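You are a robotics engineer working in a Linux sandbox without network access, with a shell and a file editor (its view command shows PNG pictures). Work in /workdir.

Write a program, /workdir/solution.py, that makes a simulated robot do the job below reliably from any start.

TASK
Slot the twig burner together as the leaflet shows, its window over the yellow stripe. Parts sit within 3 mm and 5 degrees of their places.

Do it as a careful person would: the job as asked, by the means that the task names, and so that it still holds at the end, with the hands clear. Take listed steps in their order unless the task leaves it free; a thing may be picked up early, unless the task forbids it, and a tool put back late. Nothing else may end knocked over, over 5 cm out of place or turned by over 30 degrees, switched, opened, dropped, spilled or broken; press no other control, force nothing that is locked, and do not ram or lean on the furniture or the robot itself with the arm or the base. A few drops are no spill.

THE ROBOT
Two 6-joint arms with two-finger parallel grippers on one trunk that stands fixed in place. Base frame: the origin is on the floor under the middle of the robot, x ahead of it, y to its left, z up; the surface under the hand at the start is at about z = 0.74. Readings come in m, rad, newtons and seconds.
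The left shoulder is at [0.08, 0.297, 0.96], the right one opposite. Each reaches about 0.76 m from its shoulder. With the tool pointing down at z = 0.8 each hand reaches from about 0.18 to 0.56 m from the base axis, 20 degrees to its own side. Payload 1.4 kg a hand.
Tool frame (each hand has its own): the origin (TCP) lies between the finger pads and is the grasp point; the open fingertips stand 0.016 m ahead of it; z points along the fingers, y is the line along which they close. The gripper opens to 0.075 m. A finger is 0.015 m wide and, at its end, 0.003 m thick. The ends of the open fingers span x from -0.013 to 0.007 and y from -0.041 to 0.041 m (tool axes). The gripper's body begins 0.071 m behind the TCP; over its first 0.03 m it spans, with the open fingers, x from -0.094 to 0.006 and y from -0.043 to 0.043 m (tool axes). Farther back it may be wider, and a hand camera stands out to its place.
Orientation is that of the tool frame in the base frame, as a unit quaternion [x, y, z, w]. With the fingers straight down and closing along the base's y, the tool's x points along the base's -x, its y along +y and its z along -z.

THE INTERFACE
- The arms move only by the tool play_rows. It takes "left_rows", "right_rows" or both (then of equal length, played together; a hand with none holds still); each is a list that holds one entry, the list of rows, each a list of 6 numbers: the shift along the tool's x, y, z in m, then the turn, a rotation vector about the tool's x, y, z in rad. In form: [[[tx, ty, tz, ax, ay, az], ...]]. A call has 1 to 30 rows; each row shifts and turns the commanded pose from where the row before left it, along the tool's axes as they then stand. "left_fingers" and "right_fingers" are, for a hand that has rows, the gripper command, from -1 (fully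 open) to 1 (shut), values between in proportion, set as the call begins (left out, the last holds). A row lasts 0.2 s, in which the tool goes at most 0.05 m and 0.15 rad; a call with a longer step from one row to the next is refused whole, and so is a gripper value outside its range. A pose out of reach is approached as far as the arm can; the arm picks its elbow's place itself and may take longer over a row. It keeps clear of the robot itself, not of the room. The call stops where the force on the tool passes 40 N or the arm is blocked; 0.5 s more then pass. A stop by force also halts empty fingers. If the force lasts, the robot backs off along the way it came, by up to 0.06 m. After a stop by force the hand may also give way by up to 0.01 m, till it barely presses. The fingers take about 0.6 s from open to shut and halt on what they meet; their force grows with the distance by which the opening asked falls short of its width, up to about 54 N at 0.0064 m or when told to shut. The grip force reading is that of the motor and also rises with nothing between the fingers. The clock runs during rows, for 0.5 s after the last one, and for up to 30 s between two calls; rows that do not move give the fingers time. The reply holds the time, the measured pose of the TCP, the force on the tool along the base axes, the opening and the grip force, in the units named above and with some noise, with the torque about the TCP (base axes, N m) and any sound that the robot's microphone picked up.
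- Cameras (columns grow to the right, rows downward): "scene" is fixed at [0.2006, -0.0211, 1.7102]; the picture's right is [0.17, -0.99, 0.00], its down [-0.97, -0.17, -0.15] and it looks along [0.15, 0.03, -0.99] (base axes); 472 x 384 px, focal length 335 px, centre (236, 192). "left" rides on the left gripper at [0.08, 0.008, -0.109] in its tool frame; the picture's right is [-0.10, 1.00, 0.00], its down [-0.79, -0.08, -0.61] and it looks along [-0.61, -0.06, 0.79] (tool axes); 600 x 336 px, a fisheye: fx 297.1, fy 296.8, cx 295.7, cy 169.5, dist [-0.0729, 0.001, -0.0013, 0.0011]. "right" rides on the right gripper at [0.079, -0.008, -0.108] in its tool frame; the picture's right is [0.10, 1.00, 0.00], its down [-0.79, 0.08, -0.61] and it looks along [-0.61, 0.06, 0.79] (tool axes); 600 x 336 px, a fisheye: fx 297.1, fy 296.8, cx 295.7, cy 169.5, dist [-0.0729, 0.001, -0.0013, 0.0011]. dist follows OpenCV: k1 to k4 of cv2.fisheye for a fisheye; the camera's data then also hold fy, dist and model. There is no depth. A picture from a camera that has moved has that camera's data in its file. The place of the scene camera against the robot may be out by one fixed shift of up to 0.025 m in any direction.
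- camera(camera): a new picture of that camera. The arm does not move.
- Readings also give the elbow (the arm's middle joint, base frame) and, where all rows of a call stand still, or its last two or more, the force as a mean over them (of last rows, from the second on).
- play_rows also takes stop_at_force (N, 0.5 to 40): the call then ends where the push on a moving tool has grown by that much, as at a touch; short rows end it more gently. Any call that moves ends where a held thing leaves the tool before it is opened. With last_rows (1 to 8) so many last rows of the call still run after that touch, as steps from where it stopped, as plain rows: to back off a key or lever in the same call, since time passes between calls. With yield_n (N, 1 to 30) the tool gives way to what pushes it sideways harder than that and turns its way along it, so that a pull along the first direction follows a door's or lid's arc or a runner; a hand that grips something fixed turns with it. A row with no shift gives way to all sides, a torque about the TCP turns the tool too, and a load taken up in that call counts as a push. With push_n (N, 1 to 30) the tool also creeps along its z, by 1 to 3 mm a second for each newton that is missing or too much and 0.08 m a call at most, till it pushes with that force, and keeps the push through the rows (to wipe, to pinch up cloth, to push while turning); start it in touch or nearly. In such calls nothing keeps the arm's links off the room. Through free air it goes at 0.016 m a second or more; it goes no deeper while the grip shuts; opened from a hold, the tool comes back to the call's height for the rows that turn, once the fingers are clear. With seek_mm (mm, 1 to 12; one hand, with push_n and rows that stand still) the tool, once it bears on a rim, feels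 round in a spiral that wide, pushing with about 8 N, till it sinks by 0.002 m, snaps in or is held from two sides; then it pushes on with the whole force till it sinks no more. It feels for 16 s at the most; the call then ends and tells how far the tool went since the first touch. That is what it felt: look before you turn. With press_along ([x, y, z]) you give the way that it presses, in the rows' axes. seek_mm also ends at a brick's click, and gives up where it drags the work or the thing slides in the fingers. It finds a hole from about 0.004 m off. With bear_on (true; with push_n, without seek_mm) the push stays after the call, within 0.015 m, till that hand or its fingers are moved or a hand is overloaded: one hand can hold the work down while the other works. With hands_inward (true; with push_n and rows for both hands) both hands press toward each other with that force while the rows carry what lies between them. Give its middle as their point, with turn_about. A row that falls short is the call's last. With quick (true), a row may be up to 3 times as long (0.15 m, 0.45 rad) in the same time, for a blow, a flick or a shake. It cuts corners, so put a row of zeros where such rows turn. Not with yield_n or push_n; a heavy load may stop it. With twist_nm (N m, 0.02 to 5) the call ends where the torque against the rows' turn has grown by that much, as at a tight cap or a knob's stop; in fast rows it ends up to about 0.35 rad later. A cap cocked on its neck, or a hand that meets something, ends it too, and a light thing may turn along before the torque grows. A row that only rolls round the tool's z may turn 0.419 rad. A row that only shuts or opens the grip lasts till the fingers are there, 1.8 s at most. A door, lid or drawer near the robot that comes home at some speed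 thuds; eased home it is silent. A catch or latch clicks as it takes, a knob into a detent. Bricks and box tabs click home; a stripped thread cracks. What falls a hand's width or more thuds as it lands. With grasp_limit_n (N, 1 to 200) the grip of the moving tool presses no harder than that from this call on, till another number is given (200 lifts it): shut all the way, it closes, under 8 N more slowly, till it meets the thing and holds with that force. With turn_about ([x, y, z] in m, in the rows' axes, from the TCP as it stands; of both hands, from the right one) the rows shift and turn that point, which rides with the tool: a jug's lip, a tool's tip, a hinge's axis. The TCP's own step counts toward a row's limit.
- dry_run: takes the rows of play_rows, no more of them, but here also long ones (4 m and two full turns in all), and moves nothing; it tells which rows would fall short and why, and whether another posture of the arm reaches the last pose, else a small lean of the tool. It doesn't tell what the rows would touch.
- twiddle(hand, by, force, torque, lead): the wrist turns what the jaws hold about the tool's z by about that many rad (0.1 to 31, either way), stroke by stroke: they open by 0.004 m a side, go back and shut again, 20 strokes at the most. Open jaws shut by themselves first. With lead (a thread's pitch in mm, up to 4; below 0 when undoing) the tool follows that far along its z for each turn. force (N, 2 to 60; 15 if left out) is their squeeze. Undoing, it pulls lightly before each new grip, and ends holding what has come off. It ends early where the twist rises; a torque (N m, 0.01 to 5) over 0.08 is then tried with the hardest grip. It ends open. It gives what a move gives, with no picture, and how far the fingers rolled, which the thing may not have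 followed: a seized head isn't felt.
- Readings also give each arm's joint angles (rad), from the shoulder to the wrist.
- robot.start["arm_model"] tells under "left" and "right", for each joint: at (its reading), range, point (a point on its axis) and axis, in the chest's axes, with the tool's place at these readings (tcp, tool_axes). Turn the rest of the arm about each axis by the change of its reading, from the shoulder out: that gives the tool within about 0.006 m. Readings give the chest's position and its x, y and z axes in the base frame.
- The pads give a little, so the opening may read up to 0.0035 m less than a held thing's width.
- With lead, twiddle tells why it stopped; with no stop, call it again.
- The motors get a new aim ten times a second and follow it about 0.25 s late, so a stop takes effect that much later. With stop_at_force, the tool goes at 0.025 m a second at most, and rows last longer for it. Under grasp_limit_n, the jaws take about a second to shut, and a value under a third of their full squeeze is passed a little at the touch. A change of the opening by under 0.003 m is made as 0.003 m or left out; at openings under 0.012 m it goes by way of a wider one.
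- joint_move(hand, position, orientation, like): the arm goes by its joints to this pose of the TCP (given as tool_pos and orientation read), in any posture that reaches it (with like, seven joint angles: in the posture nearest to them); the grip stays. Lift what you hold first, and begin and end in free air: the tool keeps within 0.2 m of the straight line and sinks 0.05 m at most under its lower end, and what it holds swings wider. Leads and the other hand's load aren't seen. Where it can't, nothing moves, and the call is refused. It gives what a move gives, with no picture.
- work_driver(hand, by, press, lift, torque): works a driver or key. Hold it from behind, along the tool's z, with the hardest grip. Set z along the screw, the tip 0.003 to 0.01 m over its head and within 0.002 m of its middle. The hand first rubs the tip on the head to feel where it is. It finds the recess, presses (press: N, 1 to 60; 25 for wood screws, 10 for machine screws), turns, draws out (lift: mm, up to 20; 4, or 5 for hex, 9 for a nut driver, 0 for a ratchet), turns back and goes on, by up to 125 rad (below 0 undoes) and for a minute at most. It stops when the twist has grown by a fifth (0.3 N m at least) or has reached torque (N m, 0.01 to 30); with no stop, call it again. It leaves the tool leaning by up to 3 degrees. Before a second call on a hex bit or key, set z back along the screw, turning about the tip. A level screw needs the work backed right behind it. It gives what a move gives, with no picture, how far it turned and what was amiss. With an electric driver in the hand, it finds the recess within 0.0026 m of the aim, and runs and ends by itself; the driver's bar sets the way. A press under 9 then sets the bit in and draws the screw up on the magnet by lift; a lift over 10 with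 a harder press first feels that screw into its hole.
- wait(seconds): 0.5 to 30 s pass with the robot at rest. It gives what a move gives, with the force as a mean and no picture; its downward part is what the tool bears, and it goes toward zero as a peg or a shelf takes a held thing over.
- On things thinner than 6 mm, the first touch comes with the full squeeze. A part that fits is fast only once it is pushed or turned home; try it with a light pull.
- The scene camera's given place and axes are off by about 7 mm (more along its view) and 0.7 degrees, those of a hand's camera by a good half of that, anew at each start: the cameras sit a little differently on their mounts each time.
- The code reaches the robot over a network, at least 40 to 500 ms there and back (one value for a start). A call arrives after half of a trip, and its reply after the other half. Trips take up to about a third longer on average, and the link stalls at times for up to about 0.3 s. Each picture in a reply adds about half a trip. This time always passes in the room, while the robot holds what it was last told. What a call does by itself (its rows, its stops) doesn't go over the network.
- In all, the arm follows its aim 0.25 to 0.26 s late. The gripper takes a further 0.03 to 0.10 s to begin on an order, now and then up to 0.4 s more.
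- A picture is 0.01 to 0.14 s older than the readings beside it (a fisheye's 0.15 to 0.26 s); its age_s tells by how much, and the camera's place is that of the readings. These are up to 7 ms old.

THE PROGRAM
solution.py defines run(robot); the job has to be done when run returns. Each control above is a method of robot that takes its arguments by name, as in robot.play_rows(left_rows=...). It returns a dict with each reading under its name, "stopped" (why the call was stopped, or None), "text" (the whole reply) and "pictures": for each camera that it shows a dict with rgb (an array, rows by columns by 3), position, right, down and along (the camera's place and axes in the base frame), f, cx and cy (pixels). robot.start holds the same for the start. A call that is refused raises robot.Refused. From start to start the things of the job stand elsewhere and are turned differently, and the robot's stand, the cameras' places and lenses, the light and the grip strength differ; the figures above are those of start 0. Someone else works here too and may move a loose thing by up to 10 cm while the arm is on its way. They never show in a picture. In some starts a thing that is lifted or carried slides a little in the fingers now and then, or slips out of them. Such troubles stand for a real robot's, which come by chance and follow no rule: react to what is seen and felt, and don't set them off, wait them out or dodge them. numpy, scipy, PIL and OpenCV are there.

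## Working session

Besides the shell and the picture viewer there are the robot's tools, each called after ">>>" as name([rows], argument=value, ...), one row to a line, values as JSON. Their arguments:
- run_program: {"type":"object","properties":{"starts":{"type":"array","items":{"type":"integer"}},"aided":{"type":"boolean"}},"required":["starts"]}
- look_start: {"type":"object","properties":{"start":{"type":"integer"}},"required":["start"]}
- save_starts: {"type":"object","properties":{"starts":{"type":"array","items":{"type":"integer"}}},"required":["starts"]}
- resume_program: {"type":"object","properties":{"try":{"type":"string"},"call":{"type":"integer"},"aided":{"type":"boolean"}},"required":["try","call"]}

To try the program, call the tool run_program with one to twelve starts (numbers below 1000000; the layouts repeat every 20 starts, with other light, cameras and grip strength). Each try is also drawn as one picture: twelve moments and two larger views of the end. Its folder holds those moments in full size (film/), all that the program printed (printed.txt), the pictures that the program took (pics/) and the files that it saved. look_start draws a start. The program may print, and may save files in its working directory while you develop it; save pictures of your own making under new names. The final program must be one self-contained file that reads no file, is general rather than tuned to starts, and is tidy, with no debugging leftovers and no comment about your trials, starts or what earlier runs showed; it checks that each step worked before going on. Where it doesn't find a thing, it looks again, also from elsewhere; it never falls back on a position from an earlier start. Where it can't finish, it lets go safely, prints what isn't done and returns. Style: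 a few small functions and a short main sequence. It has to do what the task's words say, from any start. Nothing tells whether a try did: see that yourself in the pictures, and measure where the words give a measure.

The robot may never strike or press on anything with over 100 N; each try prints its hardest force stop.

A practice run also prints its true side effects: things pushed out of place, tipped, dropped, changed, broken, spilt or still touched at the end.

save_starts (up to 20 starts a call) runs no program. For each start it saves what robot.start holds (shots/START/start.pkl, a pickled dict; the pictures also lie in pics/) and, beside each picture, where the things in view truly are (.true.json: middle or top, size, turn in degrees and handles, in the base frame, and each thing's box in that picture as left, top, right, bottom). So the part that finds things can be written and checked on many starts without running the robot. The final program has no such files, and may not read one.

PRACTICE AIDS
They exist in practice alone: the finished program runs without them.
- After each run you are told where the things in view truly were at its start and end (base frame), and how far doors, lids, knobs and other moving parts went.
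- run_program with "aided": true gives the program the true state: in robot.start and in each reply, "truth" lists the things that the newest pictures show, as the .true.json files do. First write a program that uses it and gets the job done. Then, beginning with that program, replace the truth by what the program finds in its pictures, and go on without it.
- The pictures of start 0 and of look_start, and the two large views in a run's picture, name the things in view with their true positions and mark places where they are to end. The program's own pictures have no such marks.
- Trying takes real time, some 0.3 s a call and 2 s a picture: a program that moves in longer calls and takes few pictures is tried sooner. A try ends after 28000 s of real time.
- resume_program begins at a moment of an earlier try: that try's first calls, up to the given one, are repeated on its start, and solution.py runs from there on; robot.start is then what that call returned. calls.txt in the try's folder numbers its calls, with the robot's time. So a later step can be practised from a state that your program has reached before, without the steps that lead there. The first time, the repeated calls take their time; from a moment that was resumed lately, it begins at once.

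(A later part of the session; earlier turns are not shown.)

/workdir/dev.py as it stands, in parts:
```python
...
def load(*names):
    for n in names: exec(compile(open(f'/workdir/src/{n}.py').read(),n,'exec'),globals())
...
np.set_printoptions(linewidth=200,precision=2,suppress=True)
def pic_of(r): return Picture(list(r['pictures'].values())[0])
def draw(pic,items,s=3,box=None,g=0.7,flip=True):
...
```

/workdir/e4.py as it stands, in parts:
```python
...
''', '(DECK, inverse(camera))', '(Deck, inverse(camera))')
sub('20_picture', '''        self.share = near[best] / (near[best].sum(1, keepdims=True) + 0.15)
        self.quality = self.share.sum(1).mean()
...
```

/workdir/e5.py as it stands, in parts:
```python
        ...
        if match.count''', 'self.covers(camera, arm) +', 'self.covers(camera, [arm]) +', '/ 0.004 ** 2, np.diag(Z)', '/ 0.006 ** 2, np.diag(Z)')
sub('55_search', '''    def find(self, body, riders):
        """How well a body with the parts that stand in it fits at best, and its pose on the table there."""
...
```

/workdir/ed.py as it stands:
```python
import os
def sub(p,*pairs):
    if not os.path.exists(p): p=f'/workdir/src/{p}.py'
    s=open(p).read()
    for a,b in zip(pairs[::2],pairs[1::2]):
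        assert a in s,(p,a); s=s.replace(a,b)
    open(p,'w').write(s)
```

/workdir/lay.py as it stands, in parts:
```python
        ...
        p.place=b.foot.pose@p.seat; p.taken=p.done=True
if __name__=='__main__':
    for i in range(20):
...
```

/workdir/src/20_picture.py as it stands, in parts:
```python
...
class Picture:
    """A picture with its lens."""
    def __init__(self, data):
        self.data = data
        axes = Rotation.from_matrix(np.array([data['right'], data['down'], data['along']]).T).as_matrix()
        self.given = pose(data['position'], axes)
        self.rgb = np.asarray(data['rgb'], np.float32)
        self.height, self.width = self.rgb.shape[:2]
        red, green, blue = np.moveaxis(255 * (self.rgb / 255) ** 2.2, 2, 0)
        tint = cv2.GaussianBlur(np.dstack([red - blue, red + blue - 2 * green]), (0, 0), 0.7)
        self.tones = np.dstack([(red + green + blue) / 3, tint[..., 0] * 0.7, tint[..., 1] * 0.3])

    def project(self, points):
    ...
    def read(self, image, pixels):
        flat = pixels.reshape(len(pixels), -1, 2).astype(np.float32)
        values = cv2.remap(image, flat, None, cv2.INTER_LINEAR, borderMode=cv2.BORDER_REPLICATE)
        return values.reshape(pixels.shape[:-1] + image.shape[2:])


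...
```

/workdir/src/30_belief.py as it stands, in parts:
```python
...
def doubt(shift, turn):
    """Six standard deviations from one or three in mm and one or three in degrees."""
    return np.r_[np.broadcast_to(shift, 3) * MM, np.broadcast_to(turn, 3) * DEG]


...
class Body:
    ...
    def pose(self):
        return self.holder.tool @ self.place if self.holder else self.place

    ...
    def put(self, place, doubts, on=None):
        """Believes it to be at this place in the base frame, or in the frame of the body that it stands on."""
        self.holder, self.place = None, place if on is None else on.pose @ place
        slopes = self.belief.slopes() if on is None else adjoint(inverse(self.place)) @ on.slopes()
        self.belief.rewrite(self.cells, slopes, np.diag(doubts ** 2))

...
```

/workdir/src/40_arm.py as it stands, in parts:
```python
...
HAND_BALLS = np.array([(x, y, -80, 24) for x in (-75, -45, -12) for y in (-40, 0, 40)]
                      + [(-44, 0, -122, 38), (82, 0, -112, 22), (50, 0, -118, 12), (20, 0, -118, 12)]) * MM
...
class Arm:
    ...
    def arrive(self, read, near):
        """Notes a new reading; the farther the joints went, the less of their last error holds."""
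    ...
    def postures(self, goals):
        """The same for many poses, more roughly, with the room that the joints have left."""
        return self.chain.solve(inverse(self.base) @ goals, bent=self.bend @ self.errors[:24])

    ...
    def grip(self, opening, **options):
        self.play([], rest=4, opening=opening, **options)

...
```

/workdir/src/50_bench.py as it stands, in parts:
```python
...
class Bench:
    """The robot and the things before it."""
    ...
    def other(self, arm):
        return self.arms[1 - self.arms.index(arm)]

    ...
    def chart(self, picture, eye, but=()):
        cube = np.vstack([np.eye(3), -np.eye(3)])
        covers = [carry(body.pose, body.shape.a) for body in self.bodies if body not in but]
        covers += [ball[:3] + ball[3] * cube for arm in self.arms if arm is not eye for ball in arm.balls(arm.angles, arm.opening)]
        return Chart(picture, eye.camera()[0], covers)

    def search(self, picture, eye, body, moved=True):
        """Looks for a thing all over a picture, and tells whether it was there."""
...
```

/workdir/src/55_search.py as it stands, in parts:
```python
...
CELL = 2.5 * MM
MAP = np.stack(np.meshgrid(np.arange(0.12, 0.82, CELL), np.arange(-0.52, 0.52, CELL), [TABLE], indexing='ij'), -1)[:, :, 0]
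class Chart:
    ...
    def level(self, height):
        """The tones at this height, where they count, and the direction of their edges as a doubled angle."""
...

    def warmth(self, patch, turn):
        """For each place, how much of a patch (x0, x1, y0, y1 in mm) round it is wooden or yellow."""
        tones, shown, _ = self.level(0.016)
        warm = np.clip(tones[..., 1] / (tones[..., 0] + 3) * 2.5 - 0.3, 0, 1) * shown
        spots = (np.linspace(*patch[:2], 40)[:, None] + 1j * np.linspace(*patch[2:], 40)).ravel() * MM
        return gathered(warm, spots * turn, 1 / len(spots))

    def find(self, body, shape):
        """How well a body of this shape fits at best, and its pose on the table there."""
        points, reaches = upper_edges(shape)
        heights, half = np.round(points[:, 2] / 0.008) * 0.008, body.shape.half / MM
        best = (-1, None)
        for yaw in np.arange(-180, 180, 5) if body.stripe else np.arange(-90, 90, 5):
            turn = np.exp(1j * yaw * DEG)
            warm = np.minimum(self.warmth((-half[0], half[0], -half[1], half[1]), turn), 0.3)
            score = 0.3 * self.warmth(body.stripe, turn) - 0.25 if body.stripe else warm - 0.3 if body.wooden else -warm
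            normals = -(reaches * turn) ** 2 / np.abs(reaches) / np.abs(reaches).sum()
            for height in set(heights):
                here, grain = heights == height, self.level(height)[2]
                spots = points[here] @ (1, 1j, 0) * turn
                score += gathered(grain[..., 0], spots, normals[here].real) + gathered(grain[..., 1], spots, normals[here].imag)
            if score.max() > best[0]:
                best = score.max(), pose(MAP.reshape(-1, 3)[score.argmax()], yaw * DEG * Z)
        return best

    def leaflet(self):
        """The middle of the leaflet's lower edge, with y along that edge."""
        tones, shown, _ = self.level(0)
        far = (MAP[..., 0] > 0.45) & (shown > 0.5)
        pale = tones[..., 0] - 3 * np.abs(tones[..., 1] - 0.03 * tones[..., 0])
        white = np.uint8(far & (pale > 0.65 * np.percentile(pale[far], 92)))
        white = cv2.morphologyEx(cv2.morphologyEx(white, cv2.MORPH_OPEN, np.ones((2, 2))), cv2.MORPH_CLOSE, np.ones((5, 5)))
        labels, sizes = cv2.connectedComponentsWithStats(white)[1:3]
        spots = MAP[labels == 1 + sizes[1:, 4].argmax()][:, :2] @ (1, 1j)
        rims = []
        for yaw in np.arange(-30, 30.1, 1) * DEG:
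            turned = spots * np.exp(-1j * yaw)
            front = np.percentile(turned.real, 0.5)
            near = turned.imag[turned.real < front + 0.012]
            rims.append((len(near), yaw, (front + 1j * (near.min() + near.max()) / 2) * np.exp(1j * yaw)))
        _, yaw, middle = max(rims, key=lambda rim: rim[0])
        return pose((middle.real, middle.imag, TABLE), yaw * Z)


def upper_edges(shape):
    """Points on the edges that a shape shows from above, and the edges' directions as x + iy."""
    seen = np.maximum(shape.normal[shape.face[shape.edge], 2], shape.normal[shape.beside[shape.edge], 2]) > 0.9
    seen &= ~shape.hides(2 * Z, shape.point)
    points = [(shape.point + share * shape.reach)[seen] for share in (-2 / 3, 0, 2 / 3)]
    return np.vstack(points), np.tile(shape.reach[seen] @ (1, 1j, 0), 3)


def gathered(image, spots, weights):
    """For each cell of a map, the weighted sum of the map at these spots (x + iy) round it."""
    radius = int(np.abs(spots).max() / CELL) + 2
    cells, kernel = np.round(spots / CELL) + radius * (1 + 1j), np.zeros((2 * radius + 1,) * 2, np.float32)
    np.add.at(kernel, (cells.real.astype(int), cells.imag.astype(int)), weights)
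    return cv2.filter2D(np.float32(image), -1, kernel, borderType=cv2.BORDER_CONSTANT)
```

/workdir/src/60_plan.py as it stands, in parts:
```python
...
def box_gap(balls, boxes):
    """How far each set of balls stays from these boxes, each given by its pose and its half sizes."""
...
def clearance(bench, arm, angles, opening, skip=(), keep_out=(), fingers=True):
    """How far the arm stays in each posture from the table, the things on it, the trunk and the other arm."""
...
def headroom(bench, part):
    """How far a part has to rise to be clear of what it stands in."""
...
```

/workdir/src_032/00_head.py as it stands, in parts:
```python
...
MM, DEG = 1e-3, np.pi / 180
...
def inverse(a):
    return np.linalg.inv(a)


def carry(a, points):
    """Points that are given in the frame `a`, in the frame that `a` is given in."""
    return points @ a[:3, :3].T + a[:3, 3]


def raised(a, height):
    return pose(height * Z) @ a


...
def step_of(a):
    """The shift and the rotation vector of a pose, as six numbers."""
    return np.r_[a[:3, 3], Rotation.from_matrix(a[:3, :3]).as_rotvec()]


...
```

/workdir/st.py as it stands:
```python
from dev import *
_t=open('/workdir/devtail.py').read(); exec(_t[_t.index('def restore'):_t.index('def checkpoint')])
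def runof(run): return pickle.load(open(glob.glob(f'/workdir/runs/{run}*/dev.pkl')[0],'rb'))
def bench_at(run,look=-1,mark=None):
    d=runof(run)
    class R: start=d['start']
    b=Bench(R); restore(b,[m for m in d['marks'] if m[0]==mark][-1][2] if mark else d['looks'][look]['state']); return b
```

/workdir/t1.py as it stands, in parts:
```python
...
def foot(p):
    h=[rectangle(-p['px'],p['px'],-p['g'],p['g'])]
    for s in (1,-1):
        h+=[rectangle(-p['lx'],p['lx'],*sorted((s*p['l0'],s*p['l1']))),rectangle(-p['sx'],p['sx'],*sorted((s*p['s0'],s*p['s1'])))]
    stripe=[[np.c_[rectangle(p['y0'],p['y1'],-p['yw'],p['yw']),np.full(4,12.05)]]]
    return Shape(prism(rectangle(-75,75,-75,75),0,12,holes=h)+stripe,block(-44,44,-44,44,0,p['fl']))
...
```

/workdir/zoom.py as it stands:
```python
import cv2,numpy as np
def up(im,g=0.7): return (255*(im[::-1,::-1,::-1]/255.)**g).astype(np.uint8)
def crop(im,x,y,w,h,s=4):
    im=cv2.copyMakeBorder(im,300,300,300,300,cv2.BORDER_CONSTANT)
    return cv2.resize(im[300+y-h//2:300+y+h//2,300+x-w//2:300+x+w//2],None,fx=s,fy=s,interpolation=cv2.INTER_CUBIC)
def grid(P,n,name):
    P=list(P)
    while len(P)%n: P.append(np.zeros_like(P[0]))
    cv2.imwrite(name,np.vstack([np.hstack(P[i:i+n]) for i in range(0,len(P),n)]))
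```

```bash
cd /workdir && cat > bs.py <<'E'
"""benchmark of the first search"""
from st import *
import dev
from multiprocessing import Pool
def truth(i):
    T={}
    for s in [i]+[1000+i,1020+i,1040+i]:
        for f in glob.glob(f'shots/{s}/pics/*.true.json'):
            for t in json.load(open(f))['things']: T.setdefault(t['name'].replace('burner ',''),t)
    return T
TR=[truth(i) for i in range(20)]
def cases():
    return [('run',r.split('/')[1]) for r in sorted(glob.glob('runs/0*')) if r[5:8] in ('026','028','032','034')]+[('shot',s) for s in list(range(20))+list(range(1000,1060))]
def setup(c):
    if c[0]=='run':
        f=f'/tmp/first_{c[1]}.pkl'
        if not os.path.exists(f):
            d=runof(c[1]); pickle.dump(dict(start=d['start'],looks=d['looks'][:1]),open(f,'wb'))
        d=pickle.load(open(f,'rb'))
        class R: start=d['start']
        b=Bench(R); L=d['looks'][0]
        for a,s in zip(b.arms,L['state']['arms']): a.arrive(s['read'],s['angles'])
        return b,Picture(L['data']),int(c[1].split('start')[1])
    class R: start=pickle.load(open(f'shots/{c[1]}/start.pkl','rb'))
    return Bench(R),Picture(R.start['pictures']['scene']),c[1]
def one(c):
    cv2.setNumThreads(1)
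    b,pic,s=setup(c); T=TR[s%20]; log=[]; dev.say=lambda *a: log.append(a); out=[]
    edge=b.chart(pic,b.overhead).leaflet()@pose(turn=24*DEG*Y)
    b.leaflet.put(inverse(b.overhead.pose)@edge,doubt(3,1),b.overhead)
    if 'leaflet' in T:
        e=(carry(edge,np.array([0.045,0,0.149]))[:2]-T['leaflet']['centre'][:2])*1e3
        out.append(('leaflet',e,(step_of(edge@pose(turn=-24*DEG*Y))[5]/DEG-T['leaflet']['yaw']-90)))
    if len(sys.argv)>1: return c,out
    for th in [b.foot]+b.combs+[b.parts[7],b.parts[0]]:
        ok=b.search(pic,b.overhead,th); a=log[-1]; t=T[th.name]
        out.append((th.name,ok,a[3],np.hypot(*(a[4][:2]-np.array(t['centre'][:2])*1e3))))
    return c,out
if __name__=='__main__':
    with Pool(2) as P: R=P.map(one,cases())
    pickle.dump(R,open('/tmp/bs.pkl','wb'))
    E=np.array([np.r_[o[1],o[2]] for c,out in R for o in out if o[0]=='leaflet']); med=np.median(E,0); print('leaflet',med,np.percentile(np.abs(E-med),[50,90,100],axis=0))
    n=dict(good=0,miss=0,wrong=0)
    for c,out in R:
        bad=[]
        for o in out:
            if o[0]=='leaflet':
                if np.abs(o[1]-med[:2]).max()>50 or abs(o[2])>6: bad.append(f'LEAF{o[1].round()}{o[2]:.0f}')
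            else:
                k='miss' if not o[1] else 'wrong' if o[3]>60 else 'good'; n[k]+=1
                if k=='wrong' or k=='miss' and c[0]=='run': bad.append(f'{k} {o[0]} {o[2]} {o[3]:.0f}')
        if bad: print(c[1],bad)
    print(n)
E
export OMP_NUM_THREADS=1 OPENBLAS_NUM_THREADS=1; time python3 bs.py leaf
```

```text
leaflet [12.4   0.35  0.  ] [[  9.87  33.23   1.  ]
 [ 21.92  74.27   3.5 ]
 [ 46.92 161.26   9.  ]]
026_start40 ['LEAF[26. 54.]-1']
026_start49 ['LEAF[ 10. -83.]-1']
028_start74 ['LEAF[-4. 53.]0']
032_start89 ['LEAF[  10. -161.]2']
032_start94 ['LEAF[ 3. 82.]0']
034_start109 ['LEAF[ -4. -66.]1']
1 ['LEAF[-2. 70.]2']
4 ['LEAF[-10.  52.]0']
12 ['LEAF[ 9. 83.]-7']
15 ['LEAF[ 13. -55.]5']
19 ['LEAF[27. 69.]-7']
1005 ['LEAF[ 22. -52.]2']
1006 ['LEAF[-35. 141.]-9']
1019 ['LEAF[ -2. -53.]6']
1021 ['LEAF[25. 72.]0']
1029 ['LEAF[ 31. -87.]3']
1032 ['LEAF[28. 81.]-3']
1035 ['LEAF[  7. -56.]5']
1046 ['LEAF[ 21. -61.]2']
1052 ['LEAF[-12.  62.]-3']
1054 ['LEAF[-19.  77.]1']
1059 ['LEAF[ 18. -63.]2']
{'good': 0, 'miss': 0, 'wrong': 0}
real	0m10.497s
user	0m13.183s
sys	0m2.519s
```

```bash
cd /workdir && cat > e7.py <<'E'
from ed import sub
import re
s=open('src/55_search.py').read()
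a=s.index('    def leaflet(self):'); b=s.index('def upper_edges')
s=s[:a]+'''    def leaflet(self):
        """The middle of the leaflet's lower edge, where white begins, with y along that edge."""
        tones, shown, _ = self.level(0)
        pale = tones[..., 0] - np.abs(tones[..., 1])
        white = (np.clip(3 * pale / np.percentile(pale[shown > 0.5], 96) - 1.2, 0, 1) - 0.3) * shown
        behind, before, beyond = (0, 15, -240, 240), (-20, 0, -240, 240), (0, 15, -290, 290)
        yaws = np.arange(-20, 20.1, 2) * DEG
        scores = np.array([3 * averaged(white, behind, turn) - averaged(white, before, turn) - 1.5 * averaged(white, beyond, turn)
                           for turn in np.exp(1j * yaws)]) * (MAP[..., 0] > 0.45)
        yaw, row, column = np.unravel_index(scores.argmax(), scores.shape)
        return pose(MAP[row, column], yaws[yaw] * Z)


'''+s[b:]
s+='''

def averaged(image, patch, turn):
    """For each cell of a map, its mean over a turned patch (x0, x1, y0, y1 in mm) round that cell."""
    spots = (np.linspace(*patch[:2], 40)[:, None] + 1j * np.linspace(*patch[2:], 80)).ravel() * MM
    return gathered(image, spots * turn, 1 / len(spots))
'''
open('src/55_search.py','w').write(s)
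sub('55_search','''    def warmth(self, patch, turn):
        """For each place, how much of a patch (x0, x1, y0, y1 in mm) round it is wooden or yellow."""
        tones, shown, _ = self.level(0.016)
        warm = np.clip(tones[..., 1] / (tones[..., 0] + 3) * 2.5 - 0.3, 0, 1) * shown
        spots = (np.linspace(*patch[:2], 40)[:, None] + 1j * np.linspace(*patch[2:], 40)).ravel() * MM
        return gathered(warm, spots * turn, 1 / len(spots))

''','','''        best = (-1, None)
''','''        tones, shown, _ = self.level(0.016)
        yellow = np.clip(tones[..., 1] / (tones[..., 0] + 3) * 2.5 - 0.3, 0, 1) * shown
        best = (-1, None)
''','self.warmth((-half[0], half[0], -half[1], half[1]), turn)','averaged(yellow, (-half[0], half[0], -half[1], half[1]), turn)','self.warmth(body.stripe, turn)','averaged(yellow, body.stripe, turn)')
sub('20_picture','''        self.rgb = np.asarray(data['rgb'], np.float32)
        self.height, self.width = self.rgb.shape[:2]
        red, green, blue = np.moveaxis(255 * (self.rgb / 255) ** 2.2, 2, 0)
''','''        self.rgb = np.asarray(data['rgb'], np.float32)
        self.height, self.width = self.rgb.shape[:2]
        pale = self.rgb.min(2) * (self.rgb.max(2) < 250)
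        white = self.rgb[pale >= np.percentile(pale, 95)].mean(0)
        red, green, blue = np.moveaxis(255 * (self.rgb / 255 * np.clip(white.mean() / white, 0.87, 1.15)) ** 2.2, 2, 0)
''')
E
PYTHONPATH=. python3 e7.py; export OMP_NUM_THREADS=1 OPENBLAS_NUM_THREADS=1; time python3 bs.py
```

```text
multiprocessing.pool.RemoteTraceback: 
"""
Traceback (most recent call last):
  File "/workdir/bs.py", line 36, in one
    ok=b.search(pic,b.overhead,th); a=log[-1]; t=T[th.name]
                                                 ~^^^^^^^^^
KeyError: 'liner comb'
"""

The above exception was the direct cause of the following exception:

Traceback (most recent call last):
  File "/workdir/bs.py", line 40, in <module>
    with Pool(2) as P: R=P.map(one,cases())
                         ~~~~~^^^^^^^^^^^^^
KeyError: 'liner comb'

real	7m34.100s
user	14m14.117s
sys	0m2.363s
```

```bash
cd /workdir && sed -i "s/a=log\[-1\]; t=T\[th.name\]/a=log[-1]; t=T.get(th.name,dict(centre=a[4]\/1e3))/" bs.py; export OMP_NUM_THREADS=1 OPENBLAS_NUM_THREADS=1; time python3 bs.py leaf; (python3 bs.py > /tmp/bs.out 2>&1 &); grep -v '^look' runs/034_start113/log.txt | grep -A3 'pick plain' | head -8
```

```text
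leaflet [133.84  17.73   0.  ] [[ 45.13  22.23   0.  ]
 [139.9   59.32   2.  ]
 [156.69 301.79  18.  ]]
026_start40 ['LEAF[21. 13.]0']
026_start45 ['LEAF[ 11. -29.]1']
026_start49 ['LEAF[163. -43.]0']
026_start51 ['LEAF[ 18. -23.]-1']
028_start60 ['LEAF[-14.  19.]2']
028_start65 ['LEAF[22.  2.]-1']
028_start72 ['LEAF[189.  79.]0']
028_start74 ['LEAF[-9. -2.]-1']
028_start77 ['LEAF[-13.  39.]0']
032_start80 ['LEAF[ 11. -17.]0']
032_start84 ['LEAF[ 18. -42.]0']
032_start85 ['LEAF[  9. -30.]-1']
032_start89 ['LEAF[ 170. -284.]18']
032_start91 ['LEAF[ 16. -20.]-1']
032_start94 ['LEAF[-1. 28.]-1']
034_start100 ['LEAF[4. 5.]0']
034_start109 ['LEAF[-7.  9.]0']
034_start111 ['LEAF[ 23. -19.]1']
034_start117 ['LEAF[-8. 19.]0']
4 ['LEAF[-22. -27.]0']
5 ['LEAF[ 7. 30.]-1']
11 ['LEAF[ 8. 46.]1']
12 ['LEAF[159.  77.]0']
17 ['LEAF[20. 36.]0']
1004 ['LEAF[ -5. -32.]0']
1005 ['LEAF[ 16. -47.]1']
1011 ['LEAF[-17.   1.]1']
1017 ['LEAF[-23.  19.]0']
1020 ['LEAF[26. -2.]0']
1024 ['LEAF[140. 139.]2']
1025 ['LEAF[11. 26.]1']
1029 ['LEAF[ 200. -106.]0']
1031 ['LEAF[18. 17.]-1']
1032 ['LEAF[187.  62.]0']
1037 ['LEAF[  7. -23.]2']
1040 ['LEAF[14. -5.]0']
1041 ['LEAF[177. -42.]1']
1044 ['LEAF[13. -2.]0']
1045 ['LEAF[161.  68.]1']
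1049 ['LEAF[20. 23.]-2']
1051 ['LEAF[11. 22.]-1']
1057 ['LEAF[ 15. -18.]2']
{'good': 0, 'miss': 0, 'wrong': 0}
== mark pick plain plate call 243
  * setback no hand reaches both the plain plate and its place

  > inspected off [ 0.1  0.6 -0.5] [ 0.  0. -0.] sd [0.4 0.4 0.4] [0.2 0.2 0.2] F [ 0.9 -0.5  0.7] w 0.0748 lag [1.3 2.1 2.6] tcp in part [-175.7 -481.8  257.8] call 251
--
== mark pick plain plate call 253
  * setback no hand reaches both the plain plate and its place

real	0m37.940s
user	1m12.656s
sys	0m1.194s
```

```bash
cd /workdir && cat > t31.py <<'E'
from st import *
import dev
b=bench_at('034_start113',mark='pick plain plate'); p=b.parts[5]; berth=p.seat
print(step_of(b.foot.pose),step_of(p.pose))
options = list(product(range(0, 360, 180), range(-25, 71, 5), (0,-25,25,-45,45)))
holds = np.array([p.grip(*o) for o in options])
def parts(arm,tools,lift):
    angles, room = arm.postures(np.concatenate([tools, raised(tools, lift)]))
    gap = clearance(b, arm, angles, 0.023, [p, b.other(arm)], fingers=False)
    return room.reshape(2,-1),gap.reshape(2,-1),angles.reshape(2,-1,6)
for arm in b.arms:
    P=parts(arm,p.pose@holds,headroom(b,p))
    S=[parts(arm,berth.base.pose@berth.place@pose(turn=f*DEG*Z)@holds,berth.entry+0.02) for f in (0,180)]
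    print(arm.side,arm.chain.limits.T)
    for i,o in enumerate(options):
        if o[2]==0 and o[1]%10==0 and (P[0][:,i].min()>-0.3 or max(s[0][:,i].min() for s in S)>-0.3): print(o,'pick',P[0][:,i],P[1][:,i].min().round(3),'seat',[(s[0][:,i],s[1][:,i].min().round(3)) for s in S if s[0][:,i].max()>-1])
E
python3 t31.py | sed 's/array//g; s/np.float64//g'
```

```text
[ 0.47  0.12  0.74 -0.    0.   -0.01] [ 0.52  0.28  0.75 -0.   -0.   -0.06]
left [[-2.58 -1.54  0.03 -1.54  0.03 -2.06]
 [ 3.02  2.06  3.05  1.54  3.11  2.06]]
(0, -20, 0) pick [-1. -1.] 0.016 seat [(([ 0.31, -0.15]), (0.035))]
(0, 10, 0) pick [0.49 0.34] 0.056 seat [(([ 0.08, -1.  ]), (0.056)), (([ 0.15, -1.  ]), (0.056))]
(0, 20, 0) pick [0.82 0.67] 0.055 seat [(([ 0.29, -1.  ]), (0.054))]
(0, 30, 0) pick [1.13 0.97] 0.051 seat [(([ 0.42, -1.  ]), (0.04))]
(0, 40, 0) pick [1.12 1.2 ] 0.044 seat [(([ 0.53, -0.09]), (0.018))]
(0, 50, 0) pick [0.91 0.98] 0.035 seat [(([0.62, 0.1 ]), (-0.002))]
(0, 60, 0) pick [0.74 0.79] 0.024 seat [(([0.52, 0.22]), (-0.008))]
(0, 70, 0) pick [0.58 0.64] 0.013 seat [(([0.34, 0.34]), (-0.012))]
(180, -20, 0) pick [-1.07 -1.07] 0.038 seat [(([ 0.31, -0.15]), (0.035))]
(180, 40, 0) pick [-1. -1.] 0.021 seat [(([ 0.53, -0.09]), (0.018))]
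(180, 50, 0) pick [-1. -1.] 0.012 seat [(([0.62, 0.1 ]), (-0.002))]
(180, 60, 0) pick [-1. -1.] 0.011 seat [(([0.52, 0.22]), (-0.008))]
(180, 70, 0) pick [-1. -1.] 0.011 seat [(([0.34, 0.34]), (-0.012))]
right [[-2.58 -1.54  0.03 -1.54  0.03 -2.06]
 [ 3.02  2.06  3.05  1.54  3.11  2.06]]
(0, 70, 0) pick [-1. -1.] -0.004 seat [(([0.6 , 0.32]), (0.013))]
(180, 70, 0) pick [-1. -1.] 0.005 seat [(([0.6 , 0.32]), (0.013))]
```

```bash
cd /workdir && pkill -f bs.py; cat >> t31.py <<'E'
print()
arm=b.arms[0]
for pitch in (40,45,50,55,60):
  for sh in (-30,-15,0,15,30):
    h=p.grip(0,pitch,sh); t=[berth.base.pose@berth.place@pose(turn=f*DEG*Z)@h for f in (0,180)]
    for tt in t:
        an,room=arm.postures(np.array([tt,raised(tt,0.13),raised(tt,0.12)]))
        if room[0]<0: continue
        balls=arm.balls(an[0],0.023)
        g={o.name:box_gap(balls[:9+len(HAND_BALLS)],[o.box]) for o in b.bodies if o is not p}; k=min(g,key=g.get)
        print(pitch,sh,room,k,round(g[k],3),'fingers',min((round(box_gap(balls,[o.box]),3),o.name) for o in b.bodies if o is not p))
E
python3 t31.py | sed 's/array//g; s/np.float64//g' | tail -25; ./sm 02 | grep -E 'start(53|73) ' | cut -c1-400
cat > t32.py <<'E'
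from bs import *
out=[]
for c in [('run','034_start103'),('run','032_start89'),('shot',1006),('run','028_start72'),('shot',1000),('shot',1002)]:
    b,pic,s=setup(c); ch=b.chart(pic,b.overhead); tones,shown,_=ch.level(0); pale=tones[...,0]-np.abs(tones[...,1])
    w=np.clip(pale/np.percentile(pale[shown>0.5],96),0,1)*shown; im=cv2.cvtColor(np.uint8(w*255),cv2.COLOR_GRAY2BGR)
    L=ch.leaflet(); P=carry(L,np.array([[0,-.24,0],[0,.24,0]])); f=lambda q:(int((q[1]+.52)/CELL),int((q[0]-.12)/CELL))
    cv2.line(im,f(P[0]),f(P[1]),(0,0,255),1); out.append(np.ascontiguousarray(im[::-1,::-1]))
grid(out,3,'view/a.png')
E
python3 t32.py
```

```text
40 -30 [ 0.5  -0.12 -0.03] window plate 0.034 fingers ((-0.007), 'left liner')
40 -15 [ 0.52 -0.1  -0.01] window plate 0.024 fingers ((0.002), 'left liner')
40 0 [ 0.53 -0.09  0.01] window plate 0.018 fingers ((0.015), 'left liner')
40 15 [ 0.52 -0.11  0.02] window plate 0.016 fingers ((0.007), 'right liner')
40 30 [ 0.5  -1.    0.02] window plate 0.02 fingers ((-0.008), 'right liner')
45 -30 [ 0.52 -0.04  0.02] window plate 0.028 fingers ((-0.006), 'left liner')
45 -15 [ 0.55 -0.01  0.06] window plate 0.016 fingers ((0.001), 'left liner')
45 0 [0.58 0.02 0.09] window plate 0.007 fingers ((0.007), 'window plate')
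45 15 [0.58 0.05 0.11] window plate 0.004 fingers ((0.004), 'window plate')
45 30 [0.56 0.07 0.11] window plate 0.008 fingers ((-0.009), 'right liner')
50 -30 [0.54 0.01 0.07] window plate 0.024 fingers ((-0.006), 'left liner')
50 -15 [0.58 0.06 0.11] window plate 0.01 fingers ((0.001), 'left liner')
50 0 [0.62 0.1  0.16] window plate -0.002 fingers ((-0.002), 'window plate')
50 15 [0.63 0.14 0.19] window plate -0.008 fingers ((-0.008), 'window plate')
50 30 [0.63 0.14 0.19] window plate -0.003 fingers ((-0.009), 'right liner')
55 -30 [0.56 0.05 0.1 ] window plate 0.023 fingers ((-0.006), 'left side plate')
55 -15 [0.61 0.11 0.16] window plate 0.008 fingers ((-0.0), 'left liner')
55 0 [0.61 0.17 0.22] window plate -0.007 fingers ((-0.007), 'window plate')
55 15 [0.62 0.22 0.26] window plate -0.021 fingers ((-0.021), 'window plate')
55 30 [0.62 0.22 0.27] window plate -0.01 fingers ((-0.01), 'right liner')
60 -30 [0.51 0.08 0.13] window plate 0.022 fingers ((-0.008), 'left side plate')
60 -15 [0.52 0.16 0.2 ] window plate 0.007 fingers ((-0.001), 'left liner')
60 0 [0.52 0.22 0.27] window plate -0.008 fingers ((-0.008), 'window plate')
60 15 [0.53 0.29 0.33] window plate -0.023 fingers ((-0.023), 'window plate')
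60 30 [0.54 0.31 0.35] window plate -0.009 fingers ((-0.01), 'right liner')
026_start53  |FG@12 l15 |LL@53 r55 |RL@94 r35 |RSP@144 l15x |LSP@199 l15 tops[ 35.5 -35.9] |PP@247 l45 !269 joint 4 at its end (1 is a xx |WP@345 l25x tops[ 35.9 -35.9] |FT@420 l45 !443 the arm is stretched  S:s0.56 l40 !460 the arm can't take that po  S:s0.52 l40 S:s0.53 l40 !507 the arm is stretched  S:s0.2  S:l0.17  S:r0.19  S:l0.18  S:r0.28  S:l0.2  S:r0.2  ## <run_path>.Trouble: the flue top 
028_start73  |FG@12 l15 |LL@49 r55 |RL@93 r35 |RSP@141 l15 !160 the held thing left the to  * slip right side plate [524.5 350.7 782.7]  !161 play_rows heard: thud  ## <run_path>.Trouble: the right side plate has fallen
```

View /workdir/view/a.png

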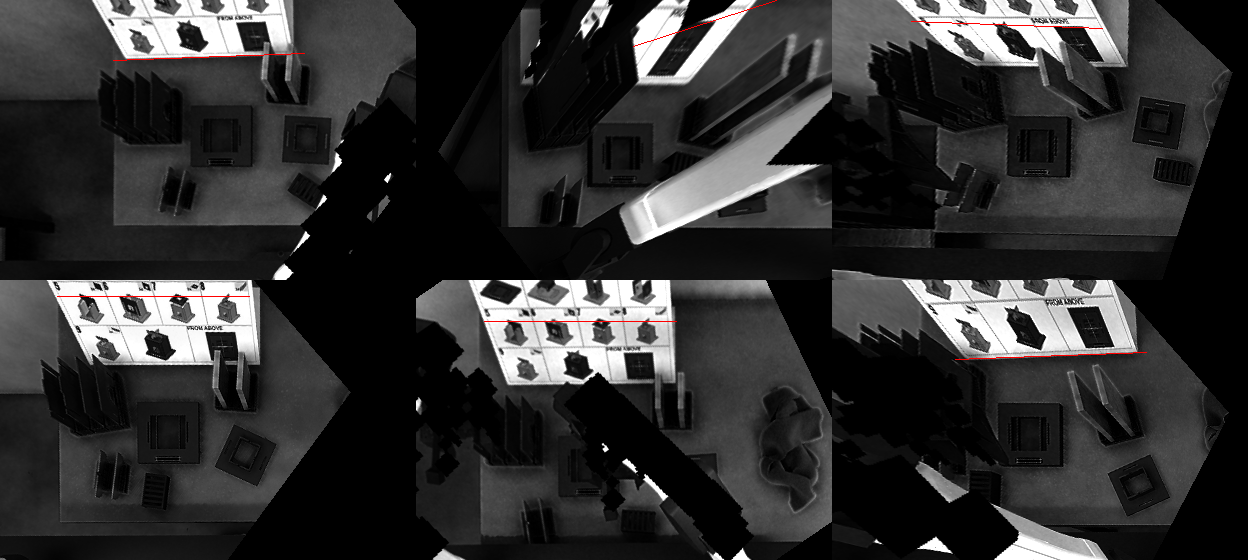

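```bash
cd /workdir && cat > e8.py <<'E'
from ed import sub
sub('55_search','''        white = (np.clip(3 * pale / np.percentile(pale[shown > 0.5], 96) - 1.2, 0, 1) - 0.3) * shown
        behind, before, beyond = (0, 15, -240, 240), (-20, 0, -240, 240), (0, 15, -290, 290)
        yaws = np.arange(-20, 20.1, 2) * DEG
        scores = np.array([3 * averaged(white, behind, turn) - averaged(white, before, turn) - 1.5 * averaged(white, beyond, turn)
                           for turn in np.exp(1j * yaws)]) * (MAP[..., 0] > 0.45)
''','''        white = (np.clip(3 * pale / np.percentile(pale[shown > 0.5], 96) - 1.2, 0, 1) - 0.2) * shown
        patches = {(0, 12, -210, 210): 1, (0, 80, -210, 210): 1, (-12, 0, -210, 210): -1, (-80, 0, -210, 210): -2}
        yaws = np.arange(-15, 15.1, 2.5) * DEG
        scores = np.array([sum(weight * averaged(white, patch, turn) for patch, weight in patches.items())
                           for turn in np.exp(1j * yaws)]) * (MAP[..., 0] > 0.45)
''')
E
PYTHONPATH=. python3 e8.py; export OMP_NUM_THREADS=1 OPENBLAS_NUM_THREADS=1; sed -i "s/    if 'leaflet' in T:/    T.setdefault('leaflet',dict(centre=np.array(T['foot plate']['centre'])+(0.28,0,0),yaw=-90))\n    if 1:/; s/max()>50/max()>70/" bs.py;  time python3 bs.py leaf
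```

```text
leaflet [11.96  4.72  0.  ] [[ 10.75  14.72   0.5 ]
 [ 29.02  48.59   2.5 ]
 [ 42.25 178.28   5.  ]]
026_start42 ['LEAF[ 14. -66.]2']
032_start89 ['LEAF[   8. -174.]2']
4 ['LEAF[-10. 100.]1']
1002 ['LEAF[ 27. -68.]2']
1004 ['LEAF[ 8. 95.]1']
1058 ['LEAF[ 47. -69.]-2']
{'good': 0, 'miss': 0, 'wrong': 0}
real	0m30.145s
user	0m57.385s
sys	0m1.785s
```

```bash
cd /workdir && export OMP_NUM_THREADS=1 OPENBLAS_NUM_THREADS=1; (python3 bs.py > /tmp/bs.out 2>&1 &); awk '/mark pick right liner/{n++} n==1' runs/034_start118/log.txt | grep . | sed 's/  */ /g; s/\[ /\[/g; s/ sd \[[^]]*\] \[[^]]*\]//; s/| foot plate ok n[0-9]* q[0-9.]* //; s/| fire grate[^|]*//; s/| left liner[^|]*//' | cut -c1-170 | head -90; grep -A8 'mark pick left liner' runs/034_start117/log.txt | head -0; sed -n '66,80p' runs/034_start117/calls.txt | cut -c1-200
```

```text
== mark pick right liner call 103
 grip right (0, 20, 0, 0, 0.0, 0.0)
look 29 r | foot plate NO n17 q0.43 d0.0/0.0 | liner comb ok n50 q0.80 d2.0/0.6 | right liner ok n46 q0.84 d0.0/0.1 
 grip right (0, 15, 0, 0, 0.1, 0.0)
look 30 r d0.9/0.1 | liner comb ok n91 q0.79 d0.7/0.0 | right liner ok n43 q0.81 d0.4/0.1 
look 31 r d0.4/0.0 | liner comb ok n81 q0.78 d0.5/0.1 | right liner ok n50 q0.83 d0.2/0.0 
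look 32 r d0.3/0.0 | liner comb ok n101 q0.77 d0.5/0.0 | right liner ok n59 q0.85 d1.4/0.0 
 > gripped off [113.2 -170.8 1.8] [0. 0.1 -8.4] F [-1.7 -0.8 0.1] w 0.0128 lag [0.7 -0.3 2.6] tcp in part [-2.5 -0.3 105.3] call 115
look 33 r d0.5/0.1 | right liner ok n60 q0.83 d1.9/0.8 
 > lifted off [113.6 -171.7 34.4] [-0.3 -0.5 -8.3] F [-0.6 -0.2 -2.2] w 0.0128 lag [-3.9 -1.1 -13.6] tcp in part [-2.3 0. 106.7] call 119
look 34 r d0.4/0.1 | right liner ok n60 q0.83 d0.2/0.0 
== mark fit right liner call 122
look 35 l d0.5/0.2 | right liner ok n73 q0.84 d3.2/0.5 
look 36 r d0.5/0.1 | right liner ok n59 q0.81 d0.1/0.0 
 [-3. -3. -3.5 5. 4. ] [-6.3 -7.4 10.9]
look 37 r d2.1/0.2 | right liner ok n59 q0.79 d0.5/0.1 
 > missed off [9.4 5.2 23.9] [-0.2 -0.2 -0.4] F [-1.6 -1.7 0.8] w 0.0128 lag [1.4 -3.9 11.2] tcp in part [-1.2 0. 106.2] call 133
look 38 l d0.3/0.0 | right liner ok n54 q0.79 d2.7/1.2 
look 39 r d0.2/0.0 | right liner ok n57 q0.81 d0.0/0.1 
 [-3. -3. -3.5 5. 4. ] [-12.7 -7.2 7.3]
look 40 r d2.0/0.3 | right liner ok n55 q0.85 d6.5/4.9 SLID0.73 
 > missed off [10.4 5.6 24.5] [-0.1 4.5 -0.1] F [-2.4 -1.3 8.2] w 0.0128 lag [10.3 7.4 31.9] tcp in part [-3.8 0. 106.3] call 144
look 41 l d0.3/0.0 | right liner ok n54 q0.85 d4.4/0.8 
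look 42 r d0.3/0.0 | right liner ok n54 q0.82 d0.1/0.0 
 [-3. -3. -3.5 5. 4. ] [-13.9 -7.5 6.8]
look 43 r d1.5/0.2 | right liner ok n51 q0.83 d12.8/8.5 SLID0.67 
 > missed off [2.5 5.1 23.2] [-0.4 8. 0.4] F [-0.6 -1.4 10.7] w 0.0128 lag [27.6 15.4 50.8] tcp in part [-4.8 -0. 105.6] call 155
look 44 l d0.2/0.0 | right liner ok n47 q0.84 d5.7/2.0 SLID0.69 
look 45 r d0.1/0.0 | right liner ok n51 q0.83 d5.8/2.0 SLID0.65 
 [-3. -3. -3.5 5. 4. ] [-14.2 -7.1 5. ]
look 46 r | foot plate NO n36 q0.37 d0.0/0.0 | right liner ok n50 q0.83 d11.8/6.0 SLID0.58 
 > missed off [4.3 3.2 24. ] [-0.7 5.5 0.3] F [-2.4 -3.4 11.1] w 0.0128 lag [34.7 25.8 55.4] tcp in part [-4.1 -0.1 102.8] call 166
look 47 l d0.2/0.0 | right liner ok n50 q0.83 d3.6/0.4 
look 48 r d2.2/0.3 | right liner ok n50 q0.83 d0.0/0.0 
 [-3. -3. -3.5 5. 4. ] [-13.3 -5.6 7.1]
look 49 r | foot plate NO n25 q0.31 d0.0/0.0 | right liner ok n33 q0.85 d10.6/6.3 SLID0.59 
 > missed off [4. 3.7 25.1] [-1.3 5.3 0.5] F [-0.9 -1.2 14.2] w 0.0128 lag [52.2 37.1 71.5] tcp in part [-4. -0.1 101.1] call 177
 * setback the right liner does not go in
look 50 r | right liner ok n35 q0.83 d0.1/0.1 
== mark fit right liner call 180
look 51 l d0.6/0.1 | liner comb ok n156 q0.78 d0.5/0.1 | right liner ok n74 q0.84 d4.7/0.8 
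look 52 r | liner comb ok n59 q0.78 d1.8/0.3 | right liner ok n35 q0.82 d0.1/0.0 
 steer rot (-0.3 -0.0 -0.0) lag (14 7 10 / 1.3 -2.5 -0.5) F (-0.9 -0.4 -3.2) sg -1 -1 [0. 0. 2.5] [-0.5 0.7 2.6]
 lower rot (-0.1 0.1 -0.1) lag (13 6 7 / 1.4 -2.6 -0.3) F (0.7 0.4 -1.7) sg -1 -1 [0. 0. -5.5 0. ] [-1.4 -1.1 -2.8]
 lower rot (0.1 -0.2 0.1) lag (12 6 8 / 1.3 -2.4 -0.4) F (0.1 1.4 -2.4) sg -1 -1 [0. 0. -11.9 0. ] [-1. -1. -12.5]
 lower rot (0.1 -0.5 0.1) lag (10 5 3 / 1.2 -1.9 -0.5) F (0.3 0.1 0.2) sg -1 -1 [0. 0. -21. 0.] [-2.5 -1.1 -16.7]
 lower rot (0.1 -0.5 -0.3) lag (7 5 -1 / 1.0 -1.5 -0.2) F (-1.1 -0.6 1.6) sg -1 -1 [0. 0. -21. 0.] [-2.8 -0.8 -17.1]
look 53 r | right liner ok n35 q0.84 d0.3/0.1 
look 54 l d0.1/0.0 | right liner ok n57 q0.84 d0.8/0.2 
 > tried off [115.9 -171.8 3.8] [-0. -0.5 -8.4] F [-1.1 -0.3 -1.8] w 0.0128 lag [-9.6 -2.5 -15. ] tcp in part [-3.3 -0. 101.2] call 197
look 55 r | right liner ok n35 q0.82 d0.0/0.0 
 > missed off [111.6 -173.2 41.2] [-0.2 0.1 -8.1] F [-0.3 -0.7 -3.9] w 0.0128 lag [-10.3 -2.3 -21. ] tcp in part [-3.3 -0. 101.2] call 201
look 56 l d0.3/0.0 | liner comb ok n170 q0.82 d1.5/0.2 | right liner ok n74 q0.85 d1.4/0.2 
look 57 r | liner comb ok n36 q0.82 d0.3/0.0 | right liner ok n35 q0.82 d0.0/0.0 
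 steer rot (-0.4 0.6 -0.0) lag (13 6 14 / 1.2 -2.7 -0.2) F (-0.9 -0.0 -2.6) sg -1 -1 [0. 0. 2.5] [3.2 2.5 0.6]
 lower rot (-0.0 -0.2 -0.1) lag (13 6 10 / 1.2 -2.6 -0.2) F (0.8 0.3 -1.8) sg -1 -1 [0. 0. -5.5 0. ] [-0.6 0.4 -0.7]
 lower rot (0.1 -0.1 -0.0) lag (13 6 9 / 1.1 -2.4 -0.1) F (0.4 -0.5 -2.0) sg -1 -1 [0. 0. -5.5 0. ] [-0.9 -0.5 -5. ]
 lower rot (0.1 -0.0 -0.0) lag (12 5 8 / 1.0 -2.4 -0.1) F (-0.8 -0.7 -1.6) sg -1 -1 [0. 0. -13. 0.] [-0.4 -0.5 -11.9]
 lower rot (0.2 -0.3 0.1) lag (11 5 5 / 0.8 -2.1 -0.2) F (1.2 -0.1 -0.4) sg -1 -1 [0. 0. -21. 0.] [-2. -1.3 -17.3]
 lower rot (0.1 -0.4 -0.1) lag (9 3 1 / 0.7 -1.7 -0.3) F (-0.4 0.2 2.1) sg -1 -1 [0. 0. -21. 0.] [-2.6 -0.6 -17.5]
look 58 r | right liner ok n35 q0.81 d0.3/0.1 
look 59 l d0.0/0.0 | right liner ok n56 q0.83 d0.3/0.1 
 > tried off [116.8 -170.8 2.7] [0.1 -0.6 -8.1] F [-0.4 0.3 2.1] w 0.0128 lag [-6.2 -1.2 -2. ] tcp in part [-3.3 -0. 101.2] call 217
look 60 l d0.0/0.0 | right liner ok n61 q0.84 d0.4/0.5 
look 61 r | right liner ok n38 q0.85 d0.1/0.1 
 > left off [116.6 -170.8 2.4] [-0.2 -0.5 -8. ] F [1.2 -0.6 -0.4] w 0.0257 lag [-0. -0.7 -5.8] tcp in part [-4.1 -1.4 142.7] call 222
look 62 l d1.7/0.2 
look 63 r d1.2/0.1 
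 > inspected off [0. -0.4 0. ] [-0.2 -0. -0.1] F [0.9 0. 0.4] w 0.0745 lag [2.2 -0.8 0.6] tcp in part [-125.4 -483.7 254.9] call 231
 > inspected off [0.1 0.2 -0.7] [-0.2 0. 0.2] F [0.9 0. 0.4] w 0.0745 lag [2.2 -0.8 0.6] tcp in part [-128.6 -519.6 255.5] call 231
66 129.5 s play_rows
67 129.9 s camera
68 131.3 s play_rows
69 132.6 s play_rows
70 134.1 s play_rows
71 135.5 s play_rows
72 137.4 s play_rows
73 139.3 s play_rows
74 140.8 s play_rows
75 141.2 s camera
76 143.3 s play_rows
77 144.6 s play_rows
78 148.9 s play_rows
79 153.2 s play_rows
80 153.6 s camera
```

```bash
cd /workdir && python3 show.py 034_start118 35 36 47 48 s=1.4 raw=1; awk '/mark pick right liner/{n++} n==1' runs/034_start118/log.txt | grep '!' | head; python3 - <<'E'
from st import *
d=runof('034_start118')
for i in (34,35,36,37,39,40,43,46,49):
    s=d['looks'][i]['state']; print(i,[ (a['angles'].round(2), a['read'][:3,3].round(3)) for a in s['arms']][1], s['arms'][1]['reply']['right_elbow'], s['arms'][0]['reply']['left_contact_force'],s['arms'][0]['read'][:3,3].round(3))
E
```

```text
34 (array([0.72, 0.86, 1.01, 1.1 , 1.71, 0.73]), array([0.42, 0.02, 0.88])) [0.2251, -0.156, 1.1329] [0.0, 0.0, -0.5] [0.3  0.41 1.  ]
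35 (array([0.72, 0.86, 1.01, 1.1 , 1.71, 0.73]), array([0.42, 0.02, 0.88])) [0.2251, -0.156, 1.1329] [1.3, -0.3, -0.7] [0.3  0.16 0.87]
36 (array([0.72, 0.86, 1.01, 1.1 , 1.71, 0.73]), array([0.42, 0.02, 0.88])) [0.2251, -0.156, 1.1329] [1.3, -0.3, -0.7] [0.3  0.16 0.87]
37 (array([0.75, 0.97, 0.79, 1.17, 1.73, 0.77]), array([0.43, 0.05, 0.88])) [0.233, -0.137, 1.1091] [1.3, -0.3, -0.7] [0.3  0.16 0.87]
39 (array([0.75, 0.97, 0.79, 1.17, 1.73, 0.77]), array([0.43, 0.05, 0.88])) [0.233, -0.137, 1.1091] [1.3, -0.3, -0.7] [0.3  0.16 0.87]
40 (array([0.75, 0.97, 0.79, 1.15, 1.75, 0.76]), array([0.44, 0.05, 0.88])) [0.2341, -0.1381, 1.109] [1.3, -0.3, -0.7] [0.3  0.16 0.87]
43 (array([0.78, 0.86, 1.01, 0.97, 1.82, 0.76]), array([0.43, 0.05, 0.88])) [0.217, -0.146, 1.1322] [1.3, -0.3, -0.7] [0.3  0.16 0.87]
46 (array([0.82, 0.74, 1.26, 0.74, 1.94, 0.77]), array([0.43, 0.05, 0.87])) [0.1949, -0.1558, 1.155] [1.3, -0.3, -0.7] [0.3  0.16 0.87]
49 (array([0.85, 0.68, 1.4 , 0.59, 2.03, 0.76]), array([0.43, 0.05, 0.87])) [0.1831, -0.1588, 1.165] [1.3, -0.3, -0.7] [0.3  0.16 0.87]
```

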